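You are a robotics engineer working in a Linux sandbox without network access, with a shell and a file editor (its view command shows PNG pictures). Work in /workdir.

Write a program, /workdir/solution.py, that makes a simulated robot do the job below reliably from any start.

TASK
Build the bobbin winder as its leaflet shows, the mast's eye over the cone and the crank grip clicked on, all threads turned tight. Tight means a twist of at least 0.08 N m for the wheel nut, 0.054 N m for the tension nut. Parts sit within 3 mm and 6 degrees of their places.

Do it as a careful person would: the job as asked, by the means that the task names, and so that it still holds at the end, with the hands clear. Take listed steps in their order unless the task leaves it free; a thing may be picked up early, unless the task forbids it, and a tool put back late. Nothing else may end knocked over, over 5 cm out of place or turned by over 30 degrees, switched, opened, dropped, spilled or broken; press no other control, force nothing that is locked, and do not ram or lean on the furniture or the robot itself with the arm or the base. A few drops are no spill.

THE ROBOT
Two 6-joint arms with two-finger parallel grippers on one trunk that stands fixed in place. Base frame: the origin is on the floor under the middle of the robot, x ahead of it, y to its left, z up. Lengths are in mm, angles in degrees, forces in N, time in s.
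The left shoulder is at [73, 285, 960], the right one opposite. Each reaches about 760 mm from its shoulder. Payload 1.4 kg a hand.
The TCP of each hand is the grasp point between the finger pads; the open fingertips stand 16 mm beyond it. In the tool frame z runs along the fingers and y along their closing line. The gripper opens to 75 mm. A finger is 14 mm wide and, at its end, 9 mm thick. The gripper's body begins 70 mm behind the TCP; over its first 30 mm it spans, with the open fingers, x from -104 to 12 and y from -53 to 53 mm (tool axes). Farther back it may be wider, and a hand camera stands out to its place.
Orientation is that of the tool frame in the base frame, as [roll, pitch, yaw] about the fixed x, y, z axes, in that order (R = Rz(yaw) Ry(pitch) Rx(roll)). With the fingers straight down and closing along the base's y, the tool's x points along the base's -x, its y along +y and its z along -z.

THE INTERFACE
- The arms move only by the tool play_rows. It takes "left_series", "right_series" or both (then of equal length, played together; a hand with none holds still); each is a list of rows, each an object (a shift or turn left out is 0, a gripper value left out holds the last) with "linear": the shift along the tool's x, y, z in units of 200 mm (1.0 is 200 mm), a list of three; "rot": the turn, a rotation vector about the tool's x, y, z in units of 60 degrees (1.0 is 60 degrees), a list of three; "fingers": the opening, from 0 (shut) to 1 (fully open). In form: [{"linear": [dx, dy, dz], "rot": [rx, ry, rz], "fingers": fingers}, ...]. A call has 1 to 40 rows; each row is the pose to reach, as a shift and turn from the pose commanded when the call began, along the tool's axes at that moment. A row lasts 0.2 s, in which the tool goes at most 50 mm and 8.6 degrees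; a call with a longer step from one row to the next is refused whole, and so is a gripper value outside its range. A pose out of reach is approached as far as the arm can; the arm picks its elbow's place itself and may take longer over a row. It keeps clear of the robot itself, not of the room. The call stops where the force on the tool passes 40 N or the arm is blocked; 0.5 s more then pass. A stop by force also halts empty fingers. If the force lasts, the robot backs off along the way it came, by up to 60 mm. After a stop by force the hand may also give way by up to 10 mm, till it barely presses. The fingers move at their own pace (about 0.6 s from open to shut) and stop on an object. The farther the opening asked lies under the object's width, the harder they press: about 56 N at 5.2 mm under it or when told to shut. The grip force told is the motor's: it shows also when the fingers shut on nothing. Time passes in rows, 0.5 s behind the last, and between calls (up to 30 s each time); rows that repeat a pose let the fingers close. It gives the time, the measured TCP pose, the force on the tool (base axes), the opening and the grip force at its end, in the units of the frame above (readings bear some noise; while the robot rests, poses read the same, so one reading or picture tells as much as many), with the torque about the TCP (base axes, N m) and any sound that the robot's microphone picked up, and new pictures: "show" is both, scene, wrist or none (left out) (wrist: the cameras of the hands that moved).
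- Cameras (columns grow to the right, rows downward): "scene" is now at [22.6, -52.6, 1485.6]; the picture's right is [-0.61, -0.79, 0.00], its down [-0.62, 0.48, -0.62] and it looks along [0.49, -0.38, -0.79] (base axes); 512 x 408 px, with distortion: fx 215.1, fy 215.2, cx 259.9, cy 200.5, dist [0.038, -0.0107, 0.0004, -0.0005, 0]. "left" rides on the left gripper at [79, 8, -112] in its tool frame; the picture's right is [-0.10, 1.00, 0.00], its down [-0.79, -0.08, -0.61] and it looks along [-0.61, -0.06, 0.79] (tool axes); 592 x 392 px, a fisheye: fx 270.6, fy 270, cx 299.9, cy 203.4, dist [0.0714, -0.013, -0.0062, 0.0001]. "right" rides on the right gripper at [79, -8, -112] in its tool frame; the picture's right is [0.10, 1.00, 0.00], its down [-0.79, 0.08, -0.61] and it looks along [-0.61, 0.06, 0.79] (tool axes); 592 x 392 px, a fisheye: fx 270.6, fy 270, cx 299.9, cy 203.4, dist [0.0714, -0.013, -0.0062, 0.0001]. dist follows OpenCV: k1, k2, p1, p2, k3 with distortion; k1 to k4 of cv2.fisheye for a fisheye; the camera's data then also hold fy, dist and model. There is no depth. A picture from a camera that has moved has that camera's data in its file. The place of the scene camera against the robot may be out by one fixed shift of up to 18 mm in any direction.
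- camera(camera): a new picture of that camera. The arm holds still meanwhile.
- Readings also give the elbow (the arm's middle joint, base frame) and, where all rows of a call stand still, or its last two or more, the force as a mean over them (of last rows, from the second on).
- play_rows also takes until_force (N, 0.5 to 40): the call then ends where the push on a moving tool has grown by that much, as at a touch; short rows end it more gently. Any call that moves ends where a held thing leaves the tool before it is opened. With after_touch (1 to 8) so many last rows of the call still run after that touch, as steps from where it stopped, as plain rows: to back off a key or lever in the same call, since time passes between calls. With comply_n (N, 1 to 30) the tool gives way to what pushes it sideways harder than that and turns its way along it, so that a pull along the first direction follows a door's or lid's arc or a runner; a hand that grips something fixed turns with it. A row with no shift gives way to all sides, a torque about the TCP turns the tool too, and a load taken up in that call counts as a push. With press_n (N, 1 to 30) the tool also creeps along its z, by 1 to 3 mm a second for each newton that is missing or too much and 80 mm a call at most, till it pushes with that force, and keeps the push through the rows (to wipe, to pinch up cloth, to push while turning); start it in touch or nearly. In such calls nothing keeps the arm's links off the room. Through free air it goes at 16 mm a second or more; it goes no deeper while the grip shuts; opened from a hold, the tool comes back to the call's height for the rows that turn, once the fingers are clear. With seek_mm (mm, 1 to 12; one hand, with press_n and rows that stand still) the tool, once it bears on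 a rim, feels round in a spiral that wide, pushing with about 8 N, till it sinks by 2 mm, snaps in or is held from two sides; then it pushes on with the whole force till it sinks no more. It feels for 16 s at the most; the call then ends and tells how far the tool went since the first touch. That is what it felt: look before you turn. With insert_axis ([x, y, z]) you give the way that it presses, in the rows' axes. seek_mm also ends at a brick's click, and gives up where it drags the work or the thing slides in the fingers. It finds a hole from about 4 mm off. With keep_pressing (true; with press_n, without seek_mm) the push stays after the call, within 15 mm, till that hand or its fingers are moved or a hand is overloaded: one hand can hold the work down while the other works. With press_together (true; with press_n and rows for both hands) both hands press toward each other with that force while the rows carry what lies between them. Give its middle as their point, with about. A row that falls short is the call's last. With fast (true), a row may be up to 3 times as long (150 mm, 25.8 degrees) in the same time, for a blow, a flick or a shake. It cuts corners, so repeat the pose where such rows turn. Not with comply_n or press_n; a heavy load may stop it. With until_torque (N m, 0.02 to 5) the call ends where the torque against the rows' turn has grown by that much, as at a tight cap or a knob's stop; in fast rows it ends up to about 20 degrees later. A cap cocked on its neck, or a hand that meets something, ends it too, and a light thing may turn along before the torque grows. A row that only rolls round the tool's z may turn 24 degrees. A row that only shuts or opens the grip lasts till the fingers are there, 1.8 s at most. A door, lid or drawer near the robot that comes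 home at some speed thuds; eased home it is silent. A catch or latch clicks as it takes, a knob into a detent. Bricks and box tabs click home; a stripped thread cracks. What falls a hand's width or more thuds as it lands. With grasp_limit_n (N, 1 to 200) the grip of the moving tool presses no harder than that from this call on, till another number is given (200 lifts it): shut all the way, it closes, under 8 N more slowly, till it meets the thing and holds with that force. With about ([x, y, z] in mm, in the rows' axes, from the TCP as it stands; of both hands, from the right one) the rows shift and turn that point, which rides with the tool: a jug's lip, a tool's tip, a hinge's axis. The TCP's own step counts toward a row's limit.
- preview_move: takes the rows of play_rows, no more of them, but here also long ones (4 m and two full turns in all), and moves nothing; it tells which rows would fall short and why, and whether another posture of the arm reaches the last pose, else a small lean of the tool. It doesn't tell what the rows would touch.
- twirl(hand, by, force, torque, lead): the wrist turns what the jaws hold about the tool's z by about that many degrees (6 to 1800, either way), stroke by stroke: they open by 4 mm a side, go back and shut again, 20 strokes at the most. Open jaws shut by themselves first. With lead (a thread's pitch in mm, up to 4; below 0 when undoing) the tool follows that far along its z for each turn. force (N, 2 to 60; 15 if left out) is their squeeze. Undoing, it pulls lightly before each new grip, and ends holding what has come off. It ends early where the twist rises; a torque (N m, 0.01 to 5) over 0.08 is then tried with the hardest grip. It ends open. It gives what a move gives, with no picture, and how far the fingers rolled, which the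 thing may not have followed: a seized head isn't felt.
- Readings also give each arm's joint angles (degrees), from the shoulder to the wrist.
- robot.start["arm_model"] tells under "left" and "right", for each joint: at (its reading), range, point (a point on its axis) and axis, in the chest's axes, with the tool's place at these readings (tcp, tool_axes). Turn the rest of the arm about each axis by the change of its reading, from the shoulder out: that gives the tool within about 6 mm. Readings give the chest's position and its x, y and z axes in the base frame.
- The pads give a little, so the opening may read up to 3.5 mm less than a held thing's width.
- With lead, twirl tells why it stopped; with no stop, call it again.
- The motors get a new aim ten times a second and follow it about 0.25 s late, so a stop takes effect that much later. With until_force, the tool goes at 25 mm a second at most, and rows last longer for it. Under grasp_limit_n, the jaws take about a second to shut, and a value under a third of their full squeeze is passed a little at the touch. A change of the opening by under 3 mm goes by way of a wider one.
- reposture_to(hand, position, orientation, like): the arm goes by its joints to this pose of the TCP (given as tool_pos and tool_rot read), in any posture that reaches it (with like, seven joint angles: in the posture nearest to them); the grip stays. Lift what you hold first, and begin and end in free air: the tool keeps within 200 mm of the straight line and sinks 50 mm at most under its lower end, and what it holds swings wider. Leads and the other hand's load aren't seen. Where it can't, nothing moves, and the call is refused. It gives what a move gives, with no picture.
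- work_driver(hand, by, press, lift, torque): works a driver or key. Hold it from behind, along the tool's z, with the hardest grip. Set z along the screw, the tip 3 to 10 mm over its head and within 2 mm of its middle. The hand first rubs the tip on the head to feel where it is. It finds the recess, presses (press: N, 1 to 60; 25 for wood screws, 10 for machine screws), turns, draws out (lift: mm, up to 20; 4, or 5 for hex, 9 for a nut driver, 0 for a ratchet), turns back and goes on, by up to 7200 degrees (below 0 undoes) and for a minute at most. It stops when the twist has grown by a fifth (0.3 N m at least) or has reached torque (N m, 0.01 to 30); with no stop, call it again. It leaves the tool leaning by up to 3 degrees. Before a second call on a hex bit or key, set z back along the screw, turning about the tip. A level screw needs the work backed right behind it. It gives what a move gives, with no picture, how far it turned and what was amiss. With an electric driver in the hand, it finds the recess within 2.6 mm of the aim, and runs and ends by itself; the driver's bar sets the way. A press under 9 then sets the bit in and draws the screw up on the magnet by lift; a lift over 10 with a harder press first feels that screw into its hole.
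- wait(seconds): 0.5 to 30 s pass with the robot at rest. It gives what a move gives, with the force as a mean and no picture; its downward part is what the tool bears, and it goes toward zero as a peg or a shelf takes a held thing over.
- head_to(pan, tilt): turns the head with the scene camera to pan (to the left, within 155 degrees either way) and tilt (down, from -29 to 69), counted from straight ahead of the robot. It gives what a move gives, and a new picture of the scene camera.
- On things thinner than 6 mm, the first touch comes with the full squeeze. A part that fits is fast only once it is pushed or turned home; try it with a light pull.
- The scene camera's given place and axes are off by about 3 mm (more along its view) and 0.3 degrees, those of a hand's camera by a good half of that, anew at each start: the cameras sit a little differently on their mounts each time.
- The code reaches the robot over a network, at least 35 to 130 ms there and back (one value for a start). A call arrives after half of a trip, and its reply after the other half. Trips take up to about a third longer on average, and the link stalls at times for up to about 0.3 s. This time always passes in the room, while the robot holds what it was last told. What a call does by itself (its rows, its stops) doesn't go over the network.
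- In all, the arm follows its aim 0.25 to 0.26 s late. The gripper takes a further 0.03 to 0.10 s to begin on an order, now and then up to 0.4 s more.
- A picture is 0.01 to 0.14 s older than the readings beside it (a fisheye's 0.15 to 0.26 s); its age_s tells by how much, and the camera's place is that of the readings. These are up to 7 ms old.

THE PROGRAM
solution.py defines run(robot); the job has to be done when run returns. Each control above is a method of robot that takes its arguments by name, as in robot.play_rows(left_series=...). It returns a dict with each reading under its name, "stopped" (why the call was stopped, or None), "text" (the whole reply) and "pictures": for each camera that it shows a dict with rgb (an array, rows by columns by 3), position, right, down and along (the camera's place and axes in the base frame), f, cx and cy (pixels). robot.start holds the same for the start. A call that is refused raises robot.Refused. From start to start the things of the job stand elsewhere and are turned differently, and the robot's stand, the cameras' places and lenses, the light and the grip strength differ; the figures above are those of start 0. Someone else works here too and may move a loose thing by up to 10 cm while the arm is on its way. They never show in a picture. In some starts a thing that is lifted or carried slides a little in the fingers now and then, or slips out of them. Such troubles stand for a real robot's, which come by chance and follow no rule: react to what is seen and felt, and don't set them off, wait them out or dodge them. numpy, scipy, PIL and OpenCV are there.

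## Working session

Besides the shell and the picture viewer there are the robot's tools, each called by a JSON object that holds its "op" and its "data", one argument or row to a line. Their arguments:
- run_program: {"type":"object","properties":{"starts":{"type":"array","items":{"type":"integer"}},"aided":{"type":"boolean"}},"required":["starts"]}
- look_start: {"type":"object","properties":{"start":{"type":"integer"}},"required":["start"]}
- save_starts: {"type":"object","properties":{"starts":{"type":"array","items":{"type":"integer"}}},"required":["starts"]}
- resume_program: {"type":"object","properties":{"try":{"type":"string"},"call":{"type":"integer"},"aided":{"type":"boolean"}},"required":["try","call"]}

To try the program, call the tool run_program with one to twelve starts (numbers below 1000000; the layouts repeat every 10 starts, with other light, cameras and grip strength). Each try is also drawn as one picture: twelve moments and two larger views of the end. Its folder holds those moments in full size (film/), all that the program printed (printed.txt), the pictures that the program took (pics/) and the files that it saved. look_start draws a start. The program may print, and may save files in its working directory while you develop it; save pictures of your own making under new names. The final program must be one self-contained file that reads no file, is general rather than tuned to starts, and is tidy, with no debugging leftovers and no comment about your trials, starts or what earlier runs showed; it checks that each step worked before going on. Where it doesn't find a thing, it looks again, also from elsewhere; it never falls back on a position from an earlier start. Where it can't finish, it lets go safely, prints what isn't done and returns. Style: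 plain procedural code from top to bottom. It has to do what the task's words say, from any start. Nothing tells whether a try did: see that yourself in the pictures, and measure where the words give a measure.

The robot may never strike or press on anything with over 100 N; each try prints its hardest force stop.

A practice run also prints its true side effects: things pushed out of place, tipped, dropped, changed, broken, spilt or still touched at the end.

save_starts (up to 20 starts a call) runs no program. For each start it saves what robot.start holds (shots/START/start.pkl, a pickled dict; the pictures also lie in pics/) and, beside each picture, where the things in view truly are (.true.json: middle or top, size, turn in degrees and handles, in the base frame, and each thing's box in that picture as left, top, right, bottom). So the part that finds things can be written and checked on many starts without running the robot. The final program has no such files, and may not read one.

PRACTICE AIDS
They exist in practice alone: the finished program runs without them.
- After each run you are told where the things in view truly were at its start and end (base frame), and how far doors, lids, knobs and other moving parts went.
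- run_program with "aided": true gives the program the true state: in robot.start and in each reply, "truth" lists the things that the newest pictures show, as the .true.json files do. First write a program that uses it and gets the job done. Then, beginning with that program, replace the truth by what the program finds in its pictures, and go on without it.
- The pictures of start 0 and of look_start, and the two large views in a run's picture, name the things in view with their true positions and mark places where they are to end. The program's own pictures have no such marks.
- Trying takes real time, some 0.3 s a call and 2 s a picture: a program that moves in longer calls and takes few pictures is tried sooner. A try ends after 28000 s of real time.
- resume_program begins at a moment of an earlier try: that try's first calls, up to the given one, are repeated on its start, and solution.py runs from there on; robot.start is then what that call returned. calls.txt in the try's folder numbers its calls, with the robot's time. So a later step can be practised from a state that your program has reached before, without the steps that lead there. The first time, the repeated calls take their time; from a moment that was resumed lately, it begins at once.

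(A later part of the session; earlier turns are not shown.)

```bash
cd /workdir; sed -n 1,420p src/h_handle.py
```

```text
# ------------------------------------------------------------------ making sure of a thing

HOLDERS = {"washer": "board", "disc": "board", "rod": "block"}


def recalibrate():
    calibrate()
    for thing in job.things:
        if thing.seat is not None:
            thing.T = job.base.T @ thing.seat


def find_base_again():
    """Looks for the base round its last place. If it has moved, the earlier sightings keep the old site."""
    views = []
    for distance, search in ((260, 20), (380, 110), (380, 110)):
        views.append(look_at(job.base.T[:3, 3] + PLATE * UP, distance, before=views))
        found = sight_base(views[-1], search, keep=False)
        if found.good:
            moved = step_of(inv(job.base.T) @ found.T)
            if norm(moved[2:5] * (2, 1, 1)) > 6:
                old = Record(T=job.base.T)
                for sighting in job.sightings:
                    sighting.site = old if sighting.site is job.base else sighting.site
                job.base.T = old.T @ motion(moved * (0, 0, 1, 1, 1, 0))
            remember(found, job.base)
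            return recalibrate()
    raise Trouble("the base was not found")


def check_holder(views, holder):
    """Looks whether the board or the block has been moved."""
    stood = holder.T
    if stood is not None:
        suppose(holder, stood, 4)
        if judge(views, holder, 8).rating > 0.62:
            return
    holder.T = None
    holder.T = holder.T if find(views, holder) else stood


def find_again(thing):
    """Looks for a thing that isn't where it was: round that place first, then all over the bench. After trouble, it may have fallen."""
    last, thing.T, thing.seat, views = thing.T, None, None, []
    holder = next((t for t in job.things if t.kind == HOLDERS.get(thing.kind)), None)
    with suppress(OutOfSight):
        views += [] if last is None else [look_at(np.r_[last[:2, 3], TABLE], 260)]
    for more in (list, scan_bench):
        views += more()
        if not views:
            continue
        if holder:
            check_holder(views, holder)
        fallen = job.attempt and thing.kind != "mast" and all(g.rating < 0.9 for g in guesses_about(views, thing))
        if find(views, thing, fallen_poses(views, thing) if fallen else ()):
            thing.unseen = False
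            return
    raise Trouble(f"the {thing.kind} was not found")


def find_lost(part, rest):
    """Looks for a part that has left the hand unseen. Till it is found, it is taken to have dropped into its place."""
    job.unknown = [(s, 0.0) for s in placed(part.shape, rest)]
    try:
        find_again(part)
    except Trouble:
        part.T, part.unseen = rest, True
        raise
    finally:
        job.unknown = []


def inspect_mast(mast, hands):
    """Settles the lying mast's pose with three pictures by one hand, and anew if it lies elsewhere; tells whether it showed."""
    for _ in range(3):
        last, spot, views = mast.T, np.r_[middle_of(mast)[:2], TABLE + 8], []
        for _ in range(3):
            views.append(look_at(spot, 230, [views[0].hand] if views else hands, views, [mast]))
        best = max(polish_mast(views, mast, last) + guesses_about(views, mast), default=Record(rating=0, T=last, doubt=mast.doubt),
                   key=lambda guess: guess.rating - min(norm((guess.T - last)[:3, 3]) / 250, 0.5) ** 2)
        mast.T, mast.doubt, hands = best.T, best.doubt, HANDS
        if best.rating < 0.65 or norm((middle_of(mast) - spot)[:2]) < 30:
            return best.rating > 0.72
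    return False


def inspect_part(part, hands):
    """Settles a part's pose with a close look from above, and from another side if need be; tells whether it showed.

    Where the fingers have missed it twice, what shows there isn't trusted.
    """
    views = []
    suppose(part, part.T, 4, 2 if part.kind == "rod" else 0.3)
    for _ in range(2) if misses_at(part, part.T) != 2 else ():
        views.append(look_at(middle_of(part), 190, hands, views, [part]))
        if part.kind == "wheel" and sight(views[-1], part, 10).good:
            turn_to_crank(views, part)
        found = sight(views[-1], part, 10)
        if found.good and found.score > 0.42 + 0.03 * job.attempt:
            return True
    return False


def inspect(part, hands=HANDS):
    """Makes sure of a loose part's pose, and finds the part anew if it isn't there."""
    with suppress(OutOfSight):
        if part.T is not None and not part.unseen and (inspect_mast if part.kind == "mast" else inspect_part)(part, hands):
            return
    find_again(part)
    if part.kind == "mast":
        found = part.T
        part.T = part.T if inspect_mast(part, HANDS) else found


def anchor(view, keep=True, usual=np.eye(4)):
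    """Corrects a picture's camera pose by the base in it, or else by the usual offset.

    Gives the base's offset as the arm reads it, and whether the base is missing where it should show.
    """
    found = sight_base(view, keep=keep)
    offset = found.T @ inv(job.base.T) if found.score > 0.5 and found.count > 25 else usual
    view.T = inv(offset) @ view.T
    return offset, found.score <= 0.5 and found.count > 90


def set_seat(thing, T):
    thing.T, thing.seat, thing.unseen = T, inv(job.base.T) @ T, False


def sight_crank(view, within):
    """Corrects how the wheel on its axle is turned; tells whether the crank pin showed."""
    wheel = first("wheel")
    wheel.T = job.base.T @ shift(*AXLE, STEPS[1].rest) @ turn("z", heading(wheel.seat[:3, 0]))
    if not turn_to_crank([view], wheel, within):
        wheel.T = job.base.T @ wheel.seat
        return False
    set_seat(wheel, wheel.T)
    return True


def inspect_crank():
    views, wheel = [], first("wheel")
    for _ in range(3):
        views.append(look_at(middle_of(wheel) + 10 * UP, 190, HANDS, views, [wheel]))
        anchor(views[-1])
        if sight_crank(views[-1], 180):
            return
    raise Trouble("the crank pin was not found")


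def fit_seated(views, part, T):
    """Fits a part that should sit at T in all these pictures; gives its mean score and pose."""
    cover, play = others(part, T[:3, 3]), {"rod": 6.5, "mast": 3.0}.get(part.kind)
    doubt = {"cone": (1, 1, 1.5, 3, 3, 1), "mast": (0.7, 0.7, 4, 0.6, 0.6, 1)}.get(part.kind, (1, 1, 1.5, 0.6, 0.6, 1))
    T = leaning(views, part.shape, T, play, cover) if play else T
    fits = [fit(view, part.shape, T, doubt, 0, cover) for view in views]
    fitted = T @ motion(np.mean([step_of(inv(T) @ found.T) for found in fits], 0))
    if part.kind == "cone":     # it stands level, and its middle shows better than its foot
        fitted = pose(place=((fitted - T) @ (0, 0, 47, 1))[:3]) @ T
    return Record(score=np.mean([found.score * (found.count > 15) for found in fits]), T=fitted)


def rod_pose():
    return job.base.T @ shift(*HOLE, STEPS[11].rest)


def sight_rod(view):
    """Corrects how the rod leans in its wide hole, if the picture clearly shows another lean."""
    rod = first("rod")
    found, known = fit_seated([view], rod, rod_pose()), fit(view, rod.shape, rod.T, np.full(6, 0.3), 0, others(rod, rod.T[:3, 3]))
    if found.score > max(0.45, known.score + 0.1) and known.count > 40:
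        set_seat(rod, found.T)


def held_doubt(part, hand):
    """How a part may lie otherwise in the fingers, and the likeliest shift. A small part's distance hardly shows, and is kept."""
    ray = unit(part.grasped[:3, 3] - mount(hand)[:3, 3])
    likely, unlikely = 1.5 * np.cross(ray, (0, 1, 0)), 0.25 * ray
    if part.kind == "mast":
        likely, unlikely = 2 * part.axis, 0.5 * np.cross(part.axis, (0, 1, 0))
    if part.kind == "cone":
        likely, unlikely = 4 * part.axis, 2 * np.cross(part.axis, (0, 1, 0))
    moves = np.array([(0, 0, 0, *likely), (0, 0, 0, *unlikely), (0, 0, 0, 0, 1, 0), (0.5, 0, 0, 0, 0, 0), (0, 1, 0, 0, 0, 0), (0, 0, 0.5, 0, 0, 0)])
    steps = step_of(inv(part.grasped) @ shift(0, 0, PAD) @ motion(moves) @ shift(0, 0, -PAD) @ part.grasped)
    spin = np.diag([0, 0, 2.0 * (part.kind in ("mast", "wheel")), 0, 0, 0]) ** 2
    return steps.T @ steps + spin + 1e-4 * np.eye(6), likely


def sight_held(view, part, touching=False):
    """Corrects the pose of a part in the hand, which may have slid or, if it is long, swung there on the way."""
    if not has_hold(view.hand):
        raise Trouble(f"the {part.kind} has left the hand")
    T, (doubt, likely) = view.T @ inv(mount(view.hand)), held_doubt(part, view.hand)
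    cover, pads = others(part, T[:3, 3]), T @ shift(0, 0, PAD)
    starts = np.array([(share, side) for share in ((0, 1, -1, 2, -2) if part.kind in ("mast", "cone") else (0, 1, -1))
                       for side in ((0, 1.5, -1.5) if part.kind == "mast" else (0,))])
    fits = [fit(view, part.shape, T @ shift(*share * likely + (0, side, 0)) @ part.grasped, doubt, 0, cover) for share, side in starts]
    found = fits[np.argmax([f.score for f in fits] - abs(starts) @ (0.04, 0.02))]
    if found.score < max(0.75 * part.clearness, 0.5 * (part.kind == "mast")) and not touching:
        swings = (0, -7, 7, -15, 15, -25, 25) if part.kind in ("mast", "cone", "rod", "wheel") else (0,)
        slips = [(down, angle) for down in (0, 3, 6, 10, 14) for angle in swings]
        fits = [fit(view, part.shape, shift(0, 0, -down) @ pads @ turn("y", angle) @ inv(pads) @ T @ part.grasped, 2 * doubt, 0, cover)
                for down, angle in slips]
        again = fits[np.argmax([f.score for f in fits] - abs(np.array(slips)) @ (0.004, 0.006))]
        if again.score > max(found.score + 0.2, 0.5):
            part.slid += norm(((inv(T) @ again.T) - part.grasped)[:3, 3])
            found, part.grasped = again, inv(T) @ again.T
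    part.in_hand = inv(T) @ found.T
    return found


# ------------------------------------------------------------------ taking and laying down

def note_hold(part, before, grasp):
    """Notes a part's pose in the hand once the pads have closed: in their middle, and square to them."""
    pad = apply(grasp, (0, 0, PAD))
    axis = before[:3, :3] @ (UP if off_axis(grasp) < 5 else np.r_[MAST_EYE, 0])
    part.axis, part.clearness, part.slid = unit(axis * (1, 0, 1)), 0.5, 0.0
    square = aligned(axis, part.axis)
    if off_axis(grasp) > EYE_HOLD:
        square = aligned(before[:3, 2], np.sign(before[1, 2]) * np.array([0, 1.0, 0]))
    part.in_hand = part.grasped = shift(0, 0, PAD) @ square @ shift(0, -apply(before, pad)[1], -PAD) @ before


def approach(hand, part, grasp):
    """Brings the open fingers round the part by sight. A second look counts half, since the fingers then hide some of it."""
    height, touch = middle_of(part)[2], over_floor(part.T @ grasp, part)[0] > 1
    travel(hand, backed_off(tools_for(part, part.T, grasp)), opening(part))
    for search, share in ((8, 1.0), (0, 0.5)):
        seen, part.T = part.T, shift(0, 0, height - middle_of(part)[2]) @ part.T
        found = fit_thing(look(hand), part, search)
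        good = found.good or found.score > 0.55
        part.T = seen @ motion(good * share * step_of(inv(seen) @ found.T))
        if search and not good and part.seat is None:
            raise Trouble(f"the {part.kind} isn't where it was")
        target = shift(0, 0, 4 * touch) @ tools_for(part, part.T, grasp)
        if norm((tool(hand) - target)[:3, 3] * (1, 1, 1 - 0.6 * touch)) > 1.6:
            arrive(hand, target)
    if touch:
        land(hand, tools_for(part, part.T, grasp), PAD * UP, 2)
        relax(hand)


def pick(hand, part, grasp, lift=True):
    """Takes a part in this grasp, and lifts it. A grasp that fails is shunned from then on."""
    arm, width = job.arms[hand], GRIPS[part.kind][0]
    part.missed.append(part.T @ grasp)
    approach(hand, part, grasp)
    before = inv(tool(hand)) @ part.T
    grip(hand, 0)
    if not (has_hold(hand) and 0.6 * width - 2 < arm.width < 1.3 * width + 7):
        part.seat, part.unseen = None, part.seat is not None
        raise Trouble(f"the fingers missed the {part.kind}")
    part.missed.pop()
    note_hold(part, before, grasp)
    arm.holds = part
    if lift:
        part.seat = None
        slide(hand, shift(0, 0, LIFT) @ tool(hand), 8)
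        part.clearness = sight_held(look(hand), part).score


def back_away(hand):
    """Draws the hand a little away from where it is, on the freest of a few ways."""
    T = tool(hand)
    ways = np.array([backed_off(T), T @ shift(0, 0, -30), shift(0, 0, 35) @ T, shift(*25 * unit(shoulder(hand) - T[:3, 3]) + 12 * UP) @ T])
    gaps = gaps_at(hand, ways, job.arms[hand].width, obstacles(hand), load_of(hand)).min(-1)
    slide(hand, ways[np.argmax(np.minimum(gaps, 1))], 10)


def let_go(hand):
    """Opens the hand where it is and draws it away."""
    arm = job.arms[hand]
    relax(hand)
    if arm.holds:
        arm.holds.T, arm.holds.unseen = where(arm.holds), True
    grip(hand, arm.width + MARGIN)
    arm.holds = None
    back_away(hand)


def lay_down(hand, part, T):
    """Lays the held part on the table in the pose T."""
    travel(hand, shift(0, 0, 25) @ T @ inv(part.in_hand))
    sight_held(look(hand), part)
    slide(hand, shift(0, 0, 6) @ T @ inv(part.in_hand), 6)
    land(hand, T @ inv(part.in_hand), PAD * UP, 2)
    let_go(hand)
    suppose(part, T, 3)
    part.unseen = False


def put_away(hand):
    """Lays the held part on a free place."""
    part = job.arms[hand].holds
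    places = free_places(part, 60)
    costs = rate_putting(hand, part, inv(part.in_hand)[None], places)[0]
    if costs.min() > HOPELESS:
        raise Trouble(f"there is no place for the {part.kind}")
    lay_down(hand, part, places.poses[np.argmin(costs)])


def move_aside(part, plan):
    pick(plan.hand, part, plan.grasp)
    lay_down(plan.hand, part, plan.to)


def drag(part, plan):
    """Sets the shut fingertips on a part and draws it over the table."""
    hand, spot = plan.hand, apply(inv(part.T), plan.spot)
    travel(hand, backed_off(plan.tool), 0)
    suppose(part, part.T, 4, 1, 2)
    sight(look(hand), part, 8)
    land(hand, shift(*apply(part.T, spot) - plan.spot) @ plan.tool, 16 * UP, 3)
    force_through(hand, loaded(hand, pose(place=np.linspace(0, 1, 20)[:, None] * plan.way) @ tool(hand), 16 * UP, -4.5 * UP))
    part.T = shift(*0.85 * plan.way) @ part.T
    relax(hand)
    back_away(hand)


def fetch(part, step):
    """Takes the part in a grasp that suits its step. What hinders is laid aside; the part itself is dragged or laid elsewhere if need be."""
    for moves in range(6):
        goal = goal_of(step, part)
        if part.seat is None:
            nearest = cheapest(rate_carrying(part, part.T, goal) if part.T is not None else [])
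            inspect(part, [nearest.hand] if nearest.cost < HOPELESS else HANDS)
        else:
            suppose(part, part.T, 2, 0.5, 1)
        hinders = hindrance(part)
        if hinders:
            inspect(hinders)
            detour = plan_detour(hinders, None)
            if detour.cost < HOPELESS:
                move_aside(hinders, detour)
                continue
        plan = cheapest(rate_carrying(part, part.T, goal))
        awkward = plan.cost > 40 and part.seat is None
        pull = plan_drag(part) if awkward and part.kind not in TALL and part.T[2, 3] < TABLE + 10 else cheapest([])
        if pull.cost < HOPELESS and pull.cost + taking_cost(part, shift(*pull.way) @ part.T) + 15 + 15 * moves < taking_cost(part, part.T):
            drag(part, pull)
            continue
        detour = plan_detour(part, goal) if awkward else cheapest([])
        if detour.cost + 10 + 8 * moves < plan.cost:
            move_aside(part, detour)
        elif plan.cost < HOPELESS:
            pick(plan.hand, part, plan.grasp, part.seat is None or part.kind == "mast")
            return plan.hand
        elif pull.cost < HOPELESS:
            drag(part, pull)
        else:
            break
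    raise Trouble(f"no hand can bring the {part.kind} to its place")


# ------------------------------------------------------------------ fitting a part on

def plan_work(hand, part, step):
    """Chooses how the held part is turned on its way in, differently at each attempt, and how far a nut is turned in a stroke."""
    goal = goal_of(step, part)
    costs = rate_putting(hand, part, inv(part.in_hand)[None], goal)[0]
    best = np.argmin((with_stroke(costs) if step.twist else costs) + job.rng.uniform(0, 6 * job.attempt * (part.kind != "mast"), len(costs)))
    if costs[best] > HOPELESS:
        raise Trouble(f"the {part.kind} can't be brought to its place in this grasp")
    stroke = 10.0 * max(np.argmin(np.r_[costs[best - np.arange(1, 17)] < costs[best] + 25, False]), 4) if step.twist else 0.0
    T = where(part) if part.seat is not None and not step.twist else goal.poses[best]
    return Record(hand=hand, part=part, step=step, yaw=yaw_on_base(T), stroke=stroke, offset=np.eye(4), error=np.zeros(3),
                  watched=False, correction=np.zeros(6), mouth=mouth_of(step), seat=step.rest - step.mouth, clear={"crank grip": 20.0, "seat": 34.0}.get(step.kind, 14.0))


def yaw_on_base(T):
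    return heading((inv(job.base.T) @ T)[:3, 0])


def mouth_of(step):
    return pose(job.base.T[:3, :3], apply(first(step.host).T, (*step.at, step.mouth)))


def rest_of(step):
    return mouth_of(step) @ shift(0, 0, step.rest - step.mouth)


def foot_of(work):
    """The place of the held part's foot, from the mouth."""
    return apply(inv(work.mouth) @ where(work.part) @ turn("z", -work.yaw), work.error)


def tool_over(work, place, turned=0.0):
    """The tool's pose with the held part's foot at this place, and turned clockwise by so many degrees."""
    return work.mouth @ pose(place=place) @ turn("z", -turned) @ shift(*-work.error) @ turn("z", work.yaw) @ inv(work.part.in_hand)


def watch(work):
    """Brings the other hand to where its camera best shows the held mast's distance and turn; tells whether it got there."""
    hand, T = other(work.hand), where(work.part)
    tools = viewpoints(hand, apply(work.mouth, 60 * UP), (200, 240, 290, 350, 420, 500), False, 120)
    if not len(tools):
        return False
    eyes, cost = (tools @ mount(hand))[:, :3, 3], (joints_for(hand, tools)[:, 5] / 130) ** 2
    slabs = obstacles(room=False) + ball_slabs(*arm_balls(work.hand, joints_for(work.hand, tool(work.hand)), hand_balls(4)))
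    ray, sweep = unit(T[:3, 3] - (tool(work.hand) @ mount(work.hand))[:3, 3]), unit(T[:3, :3] @ np.cross(UP, (*MAST_EYE, 0)))
    for points, way, weight in (([(0, 0, -12), (0, 0, 10), (0, 0, 35)], ray, 1), ([(*MAST_EYE * k, MAST_TOP) for k in (0.7, 1)], sweep, 0.5)):
        points = apply(T, points)
        free = np.mean([np.clip(sight_gaps(eyes, point, slabs) / 8 + 0.5, 0, 1) for point in points], 0)
        cost += weight * norm(eyes - points[0], axis=1) / 300 / (free * norm(np.cross(unit(eyes - points[0]), way), axis=1) ** 2 + 0.2)
    try:
        go(hand, tools[np.argmin(cost)], 75)
    except Trouble:
        return False
    return True


def fit_along(view, shape, T, moves, cover):
    """Fits a shape that may lie off T by up to three times each of two moves."""
    shares = np.stack(np.meshgrid(*[np.linspace(-3, 3, 31)] * 2), -1).reshape(-1, 2)
    scores = outline_strength(view, shape, T, T @ motion(shares @ moves), cover) * np.exp(-np.sum(shares ** 2, 1) / 40)
    return fit_edges(view, lambda at: visible_edges(view, shape, at, cover), T @ motion(shares[np.argmax(scores)] @ moves),
                     moves.T @ moves + 0.7 ** 2 * np.eye(6), (3, 3, 2, 2), T)
```

```bash
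cd /workdir; sed -n 420,801p src/h_handle.py
```

```text
                     moves.T @ moves + 0.7 ** 2 * np.eye(6), (3, 3, 2, 2), T)


def sight_from_side(work):
    """Corrects what the holding hand's camera leaves open about the mast: its foot's distance, and its turn about the stem."""
    view, mast, held = look(other(work.hand)), work.part, inv(work.offset) @ tool(work.hand)
    base, T = sight_base(view, 20, keep=False), held @ mast.in_hand
    view.T = job.base.T @ inv(base.T) @ view.T
    ray, swing = unit((inv(T) @ held @ mount(work.hand))[:3, 3]), step_of(inv(mast.in_hand) @ turn("y", 1.5) @ mast.in_hand)
    cover = others(mast, T[:3, 3]) + [solid([(r, -r), (r, r)], at=held @ shift(x, y, z)) for x, y, z, r in hand_balls(4)]
    for piece, move, told in ((mast.shape[:2], (0, 0, 0, *2.5 * ray), (1, 1, 0, 1, 1, 1)), (mast.shape[2:], (0, 0, 8, 0, 0, 0), (0, 0, 1, 0, 0, 0))):
        found = fit_along(view, piece, T, np.array([move, swing]), cover)
        trust = base.good * (found.count > 25) * np.clip((found.score - 0.45) / 0.2, 0, 0.7)
        work.correction += trust * np.array(told) * (step_of(inv(T) @ found.T) - work.correction)
    mast.in_hand = mast.in_hand @ motion(work.correction)


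def measure(work, touching=False):
    """Corrects the mouth, and the part's pose in the hand, by a new picture; gives the foot's place."""
    view = look(work.hand)
    work.offset, missing = anchor(view, not touching, work.offset)
    above = foot_of(work)[2] > work.clear - 8
    if missing and above:
        raise Trouble("the base isn't where it was")
    if above and work.part.kind == "crank grip":
        sight_crank(view, 40)
    if above and work.part.kind == "seat":
        sight_rod(view)
    sight_held(view, work.part, touching)
    if work.watched:
        sight_from_side(work)
    work.mouth = work.offset @ mouth_of(work.step)
    return foot_of(work)


def bear_down(work, newtons):
    push_down(work.hand, work.part.in_hand[:3, 3], newtons)


def rub(work, middle, radius, newtons=2.5):
    """Presses the part down and rubs its foot to and fro through this middle, in all directions."""
    beat = np.arange(1, 40)[:, None] * np.pi / 3
    angle = beat / 13 + job.rng.uniform(0, np.pi)
    way = np.hstack([np.cos(angle), np.sin(angle), 0 * angle]) * (beat < beat[-1])
    twist = (3 * radius - 1) * np.sin(beat[:, 0] * 4 / 13) * (work.part.kind == "mast")
    tools = pose(place=radius * np.sin(beat) * way) @ tool_over(work, (*middle[:2], foot_of(work)[2]), twist)
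    force_through(work.hand, loaded(work.hand, tools, work.part.in_hand[:3, 3], newtons * (0.2 * np.cos(beat - 0.5) * way - UP)))


def withdraw(work):
    """Lifts the part off the mouth, gently. If it doesn't come, it counts as mounted."""
    relax(work.hand)
    foot = foot_of(work)
    for height in np.linspace(foot[2], work.clear, int((work.clear - foot[2]) / 9) + 2)[1:]:
        press(work.hand, tool_over(work, (*foot[:2], height), turned_by(work)), 3)
        if foot_of(work)[2] < height - 11:
            set_seat(work.part, inv(work.offset) @ where(work.part))
            raise Trouble(f"the {work.part.kind} is stuck")
    work.part.seat = None


def is_astray(work):
    foot = foot_of(work)
    return norm(foot[:2]) > {"spring": 5.5, "mast": 8}.get(work.part.kind, 12) or foot[2] < work.seat - 7


def has_entered(work):
    if -3.5 < foot_of(work)[2] < -2:
        bear_down(work, 4)
    if work.part.kind == "mast" and foot_of(work)[2] < -3.5 and is_astray(work):
        measure(work, True)
    return foot_of(work)[2] < -3.5 and not (work.part.kind == "mast" and is_astray(work))


def lower_cone(work):
    """The cone's wide mouth needs no search: it is led down by sight and centred on its seat. Tells whether it got there."""
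    aim, start = np.zeros(3), foot_of(work)[2] - work.seat
    for height in [h for h in (50, 32, 16, 5) if h < start + 6] + [-1, 4, -1, 4, -1]:
        press(work.hand, tool_over(work, aim + (work.seat + height) * UP), 4)
        foot = measure(work, True)
        if foot[2] - work.seat > height + 8:
            return False
        if height < 0 and norm(foot[:2]) < 1.3:
            break
        aim = np.clip(aim - 0.6 * foot, -4, 4) * (1, 1, 0)
    return True


def lower(work):
    """Lowers the entered part bit by bit; where it snags, it is pressed harder and rubbed.

    Tells whether it got to its seat or, the first time, so far in that it can be left to drop there.
    """
    kind, snags = work.part.kind, 0
    if kind == "seat":
        set_seat(first("rod"), rod_pose())
        work.mouth = work.offset @ mouth_of(work.step)
    middle = np.clip(0.5 * foot_of(work), -1.5, 1.5) * (1, 1, 0) * (kind != "seat")
    for _ in range(30):
        before = foot_of(work)[2]
        if before - work.seat > 3:
            press(work.hand, tool_over(work, middle + max(before - 9, work.seat - 1) * UP), 3)
            if before - foot_of(work)[2] > 3:
                continue
        bear_down(work, (4 if before - work.seat < 5 else 3) + 2 * snags)
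        foot = measure(work, True)
        if foot[2] - work.seat < 1.8 - min(GRIPS[kind][1][0], 0) + 0.5 * snags:
            return not is_astray(work)
        if before - foot[2] < 2:
            snags += 1
            if snags > (3 if foot[2] < -6 else 1):
                return foot[2] < (-14 if kind == "mast" else -8) and not is_astray(work) and work.part.seat is None
            rub(work, middle * (snags % 2 == 0), 1.5 + 0.5 * snags, 2 + 0.5 * snags)
    return False


def has_clicked():
    return [sound for sound in job.heard if sound in ("heard: snap", "heard: pop")][-1:] == ["heard: snap"]


def click_on(work):
    """Presses the crank grip until it clicks; the wheel may have turned along."""
    for newtons in (4, 8, 14, 22):
        bear_down(work, newtons)
        if has_clicked():
            foot, wheel = measure(work, True), first("wheel")
            set_seat(wheel, wheel.T @ turn("z", heading(apply(inv(wheel.T) @ mouth_of(work.step), foot))))
            return True
    return False


def goes_home(work):
    """Whether the part that is pressed on the mouth has entered, and could then be brought to its seat."""
    return has_entered(work) and {"crank grip": click_on, "cone": lower_cone}.get(work.part.kind, lower)(work)


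def turned_by(work):
    """How far the hand has turned clockwise from the start of its stroke."""
    return wrap(work.yaw - heading((inv(work.mouth) @ where(work.part))[:3, 0]) - 80) + 80


def swing(work, place, to, sink=0.0, newtons=0.0, **options):
    """Turns the hand about the nut's axis to this point of its stroke; meanwhile it sinks and presses."""
    share = np.linspace(0, 1, int(abs(to - turned_by(work)) / 7.4) + 2)[1:]
    tools = tool_over(work, place - sink * share[:, None] * UP, to + (turned_by(work) - to) * (1 - share))
    return force_through(work.hand, loaded(work.hand, tools, work.part.in_hand[:3, 3], -newtons * UP), **options)


def holds_fast(work):
    """Tries with a light pull whether the nut has caught its thread."""
    relax(work.hand)
    before = measure(work, True)
    press(work.hand, shift(0, 0, 9) @ tool(work.hand))
    return measure(work, True)[2] - before[2] < 2.5


def catches(work, middle):
    """Turns the nut that is pressed on the thread by a stroke; tells whether it has caught."""
    rub(work, middle, 1.0)
    swing(work, np.r_[middle[:2], foot_of(work)[2]], work.stroke, newtons=2.5)
    return holds_fast(work)


def tighten(work):
    """Turns the nut that has caught, stroke by stroke, until the twist rises early in a stroke that follows a stop."""
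    hand, nut, stopped = work.hand, work.part, False
    relax(hand)
    place = foot_of(work) * (0.5, 0.5, 1)
    for _ in range(int(4500 / work.stroke)):
        set_seat(nut, mouth_of(work.step) @ shift(0, 0, place[2]))
        grip(hand, GRIPS[nut.kind][0] + 10)
        swing(work, place, 0)
        grip(hand, 0, 35)
        if job.arms[hand].width < 0.7 * GRIPS[nut.kind][0]:
            break
        reply = swing(work, place, work.stroke, work.stroke / 360, until_torque=2.5 * work.step.twist)
        if reply["stopped"] and stopped and turned_by(work) < 60 and measure(work, True)[2] - work.seat < 3:
            return
        stopped, place[2] = bool(reply["stopped"]), max(place[2] - turned_by(work) / 360, work.seat - 0.5)
    raise Trouble(f"the {nut.kind} didn't get tight")


def likeliest(errors, belief):
    """The middle of the densest cluster of weighted errors."""
    near = np.exp(-0.5 * np.sum((errors[:300, None, :2] - errors[:, :2]) ** 2, -1) / 0.7 ** 2) * belief
    weights = near[np.argmax(near.sum(1))]
    return weights @ errors / weights.sum()


def likely_errors(work):
    """Samples of how far the held part's foot may lie from where it seems: mostly along the camera's ray, or where the mast swings."""
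    T, along, aside = inv(work.mouth) @ tool(work.hand), 1.2 + 0.3 * work.part.slid, 0.35
    way = unit(foot_of(work) - (T @ mount(work.hand))[:3, 3])
    if work.part.kind == "mast":
        way, along, aside = np.cross(T[:3, 1], UP), along + 0.8, 0.7
    return aside * job.rng.standard_t(3, (2000, 3)) + along * job.rng.standard_t(3, (2000, 1)) * way


def search_mouth(work):
    """Lands the held part on the mouth, and rubs it over the rim where it doesn't drop in; tells whether it went home or caught.

    A picture hardly tells how far along the camera's ray the part lies. The height of a touch does, and each miss
    rules some errors out.
    """
    hand, twist, errors = work.hand, work.step.twist, likely_errors(work)
    belief, drift = np.ones(len(errors)), np.zeros(3)
    for attempt in range(7):
        follow(hand, way_down(hand, tool_over(work, 5 * UP - drift), 7))
        if not attempt:
            drift = np.clip(0.5 * measure(work), -1.5, 1.5) * (1, 1, 0)
        land(hand, tool_over(work, -drift), work.part.in_hand[:3, 3], 2.5)
        if not twist and goes_home(work):
            return True
        foot = measure(work, True)
        drift = np.clip(drift + 0.4 * foot, -2.5, 2.5) * (1, 1, 0)
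        belief = belief * (np.exp(-0.5 * ((foot - work.error + errors)[:, 2] - 0.1) ** 2 / 0.7 ** 2) + 0.1)
        work.error, middle = likeliest(errors, belief), -0.5 * drift
        if twist and norm(foot_of(work)[:2]) < 2 and catches(work, middle):
            return True
        for radius in (2, 2.7) if not twist and foot_of(work)[2] > -5 else ():
            rub(work, middle, radius + 0.2 * attempt)
            if goes_home(work):
                return True
            middle = np.clip(middle - 0.6 * foot_of(work), -3.5, 3.5)
        belief = belief * (1 - 0.6 * np.exp(-0.5 * np.sum((errors - work.error)[:, :2] ** 2, 1) / (0.6 if twist else 1.0) ** 2))
        work.error = likeliest(errors, belief)
        withdraw(work)
        slide(hand, tool_over(work, work.clear * UP), 14)
        measure(work)
    return False


def put_on(work):
    """Brings the held part to its seat, from where it already is if it has been let go there; a nut only onto its thread."""
    step, job.heard = work.step, []
    if work.part.seat is not None:
        foot = measure(work, True)
        if step.kind == "cone":     # pictures from other sides have told its distance better
            ray = unit((inv(work.mouth) @ tool(work.hand) @ mount(work.hand))[:3, 3] * (1, 1, 0))
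            work.error = 0.8 * ray * (ray @ ((inv(mouth_of(step)) @ job.base.T @ work.part.seat)[:3, 3] - foot))
        if holds_fast(work) if step.twist else goes_home(work):
            return
        withdraw(work)
    travel(work.hand, tool_over(work, (step.top - step.mouth + work.clear) * UP))
    work.watched = step.kind == "mast" and watch(work)
    measure(work)
    if not (lower_cone if step.kind == "cone" else search_mouth)(work):
        withdraw(work)
        raise Trouble(f"the {step.kind} didn't go on")


def fit_mounted(views, part, step, yaw):
    """Fits of a part that was let go over its place: resting there, and ever higher up."""
    rests = rest_of(step) @ turn("z", yaw + np.arange(0, 360, 90 if part.kind == "mast" else 360))
    fits = [fit_seated(views, part, T) for T in rests]
    best = np.argmax([found.score + 0.05 * (found is fits[0]) for found in fits])
    return [fits[best]] + [fit_seated(views, part, rests[best] @ shift(0, 0, rise)) for rise in np.arange(3, 2 + step.mouth - step.rest, 3)]


def is_seated(part, step, views):
    """Looks from up to three sides whether the part that was let go sits in its place; if not, notes where it is."""
    yaw = 90 * np.round(yaw_on_base(part.T) / 90) if part.kind == "mast" else yaw_on_base(part.T)
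    rest, tall = rest_of(step) @ turn("z", yaw), part.kind in ("rod", "cone", "mast")
    felt = part.seat is not None
    for count in (1, 2, 3):
        set_seat(part, rest)
        if len(views) < count:
            views.append(look_at(middle_of(part), 200 + 40 * tall, HANDS, views, [part], 1 - 0.35 * tall))
        anchor(views[-1])
        if count > 1 or not tall:
            fits = fit_mounted(views, part, step, yaw)
            best = max(fits, key=lambda found: found.score + 0.12 * (found is fits[0]))
            if best.score > 0.42 and norm((best.T - rest)[:3, 3]) < (2 if part.kind == "cone" else 2.5):
                set_seat(part, best.T)
                return True
    guesses = []
    for T, doubt, search in [(best.T, 0.5, 0)] + [(rest, 8, 16)] * (not tall):
        suppose(part, T, doubt)
        guesses.append(judge(views, part, search))
    best = max(guesses, key=lambda guess: guess.rating)
    if best.rating > 0.52:
        set_seat(part, best.T)
        return norm((best.T - rest)[:3, 3]) < 2
    try:
        find_lost(part, rest)
    except Trouble:
        if tall or not felt:
            raise
        print(f"The {part.kind} was felt to go home; it shows poorly there, and nowhere else.")
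        set_seat(part, rest)
    return part.seat is not None


def eye_is_over_cone(mast):
    return abs(yaw_on_base(mast.T)) < 45


def is_at_mouth(part, step):
    return part.T is not None and norm((part.T - mouth_of(step))[:2, 3]) < 15 + part.shape[0].r.max()


def fit_on(part, step):
    """One attempt at a step of the leaflet; tells whether the part then sits in its place."""
    hand = next((hand for hand in HANDS if job.arms[hand].holds is part), None)
    if not hand and part.unseen and not is_at_mouth(part, step):
        find_lost(part, rest_of(step))
    if not hand and part.unseen:
        seated = is_seated(part, step, []) and not step.twist
    else:
        if step.host == "wheel" and not hand:
            inspect_crank()
        work = plan_work(hand or fetch(part, step), part, step)
        put_on(work)
        if step.twist:
            tighten(work)
        set_seat(part, mouth_of(step) @ shift(0, 0, work.seat) @ turn("z", work.yaw))
        let_go(work.hand)
        seated = step.kind == "crank grip" and has_clicked() or is_seated(part, step, [look(work.hand)])
    recalibrate()
    if step.kind == "crank grip":
        return seated and has_clicked()
    return seated and (step.kind != "mast" or eye_is_over_cone(part))


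def recover(keep=None):
    """Gets both hands clear after trouble, and free of any part but keep."""
    for hand, arm in job.arms.items():
        part = arm.holds
        try:
            if part and part.seat is None and has_hold(hand):
                if part is not keep:
                    put_away(hand)
            elif part or not is_parked(hand):
                let_go(hand)
        except Trouble as trouble:
            print(f"The {hand} hand didn't get clear: {trouble}")


def do_step(step):
    part = next(thing for thing in job.things if thing.kind == step.kind and not thing.done)
    for job.attempt in range(14):
        set_room(job.bench, job.leaflet, job.wall, max(7.0 - job.attempt, 2.0))
        try:
            if job.attempt:
                find_base_again()
            part.done = fit_on(part, step)
            if part.done:
                return
        except Trouble as trouble:
            print(f"Trying the {step.kind} again: {trouble}")
            recover(part if job.attempt % 2 == 0 or part.kind == "rod" else None)
    raise Trouble(f"the {step.kind} could not be fitted")


def get_ready():
    for job.attempt in range(4):
        try:
            find_parts(survey_room())
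            job.unknown = []
            return
        except Trouble as trouble:
            print(f"Looking round again: {trouble}")
            recover()
    raise Trouble("the work place could not be surveyed")


def run(robot):
    to_do = list(STEPS)
    try:
        wake(robot)
        get_ready()
        while to_do:
            do_step(to_do[0])
            to_do.pop(0)
    except Trouble as trouble:
        print(f"Not done ({trouble}):", ", ".join(step.kind for step in to_do))
        recover()
    for hand in HANDS:
        try:
            park(hand)
        except Trouble as trouble:
            print(f"The {hand} hand isn't parked: {trouble}")
```

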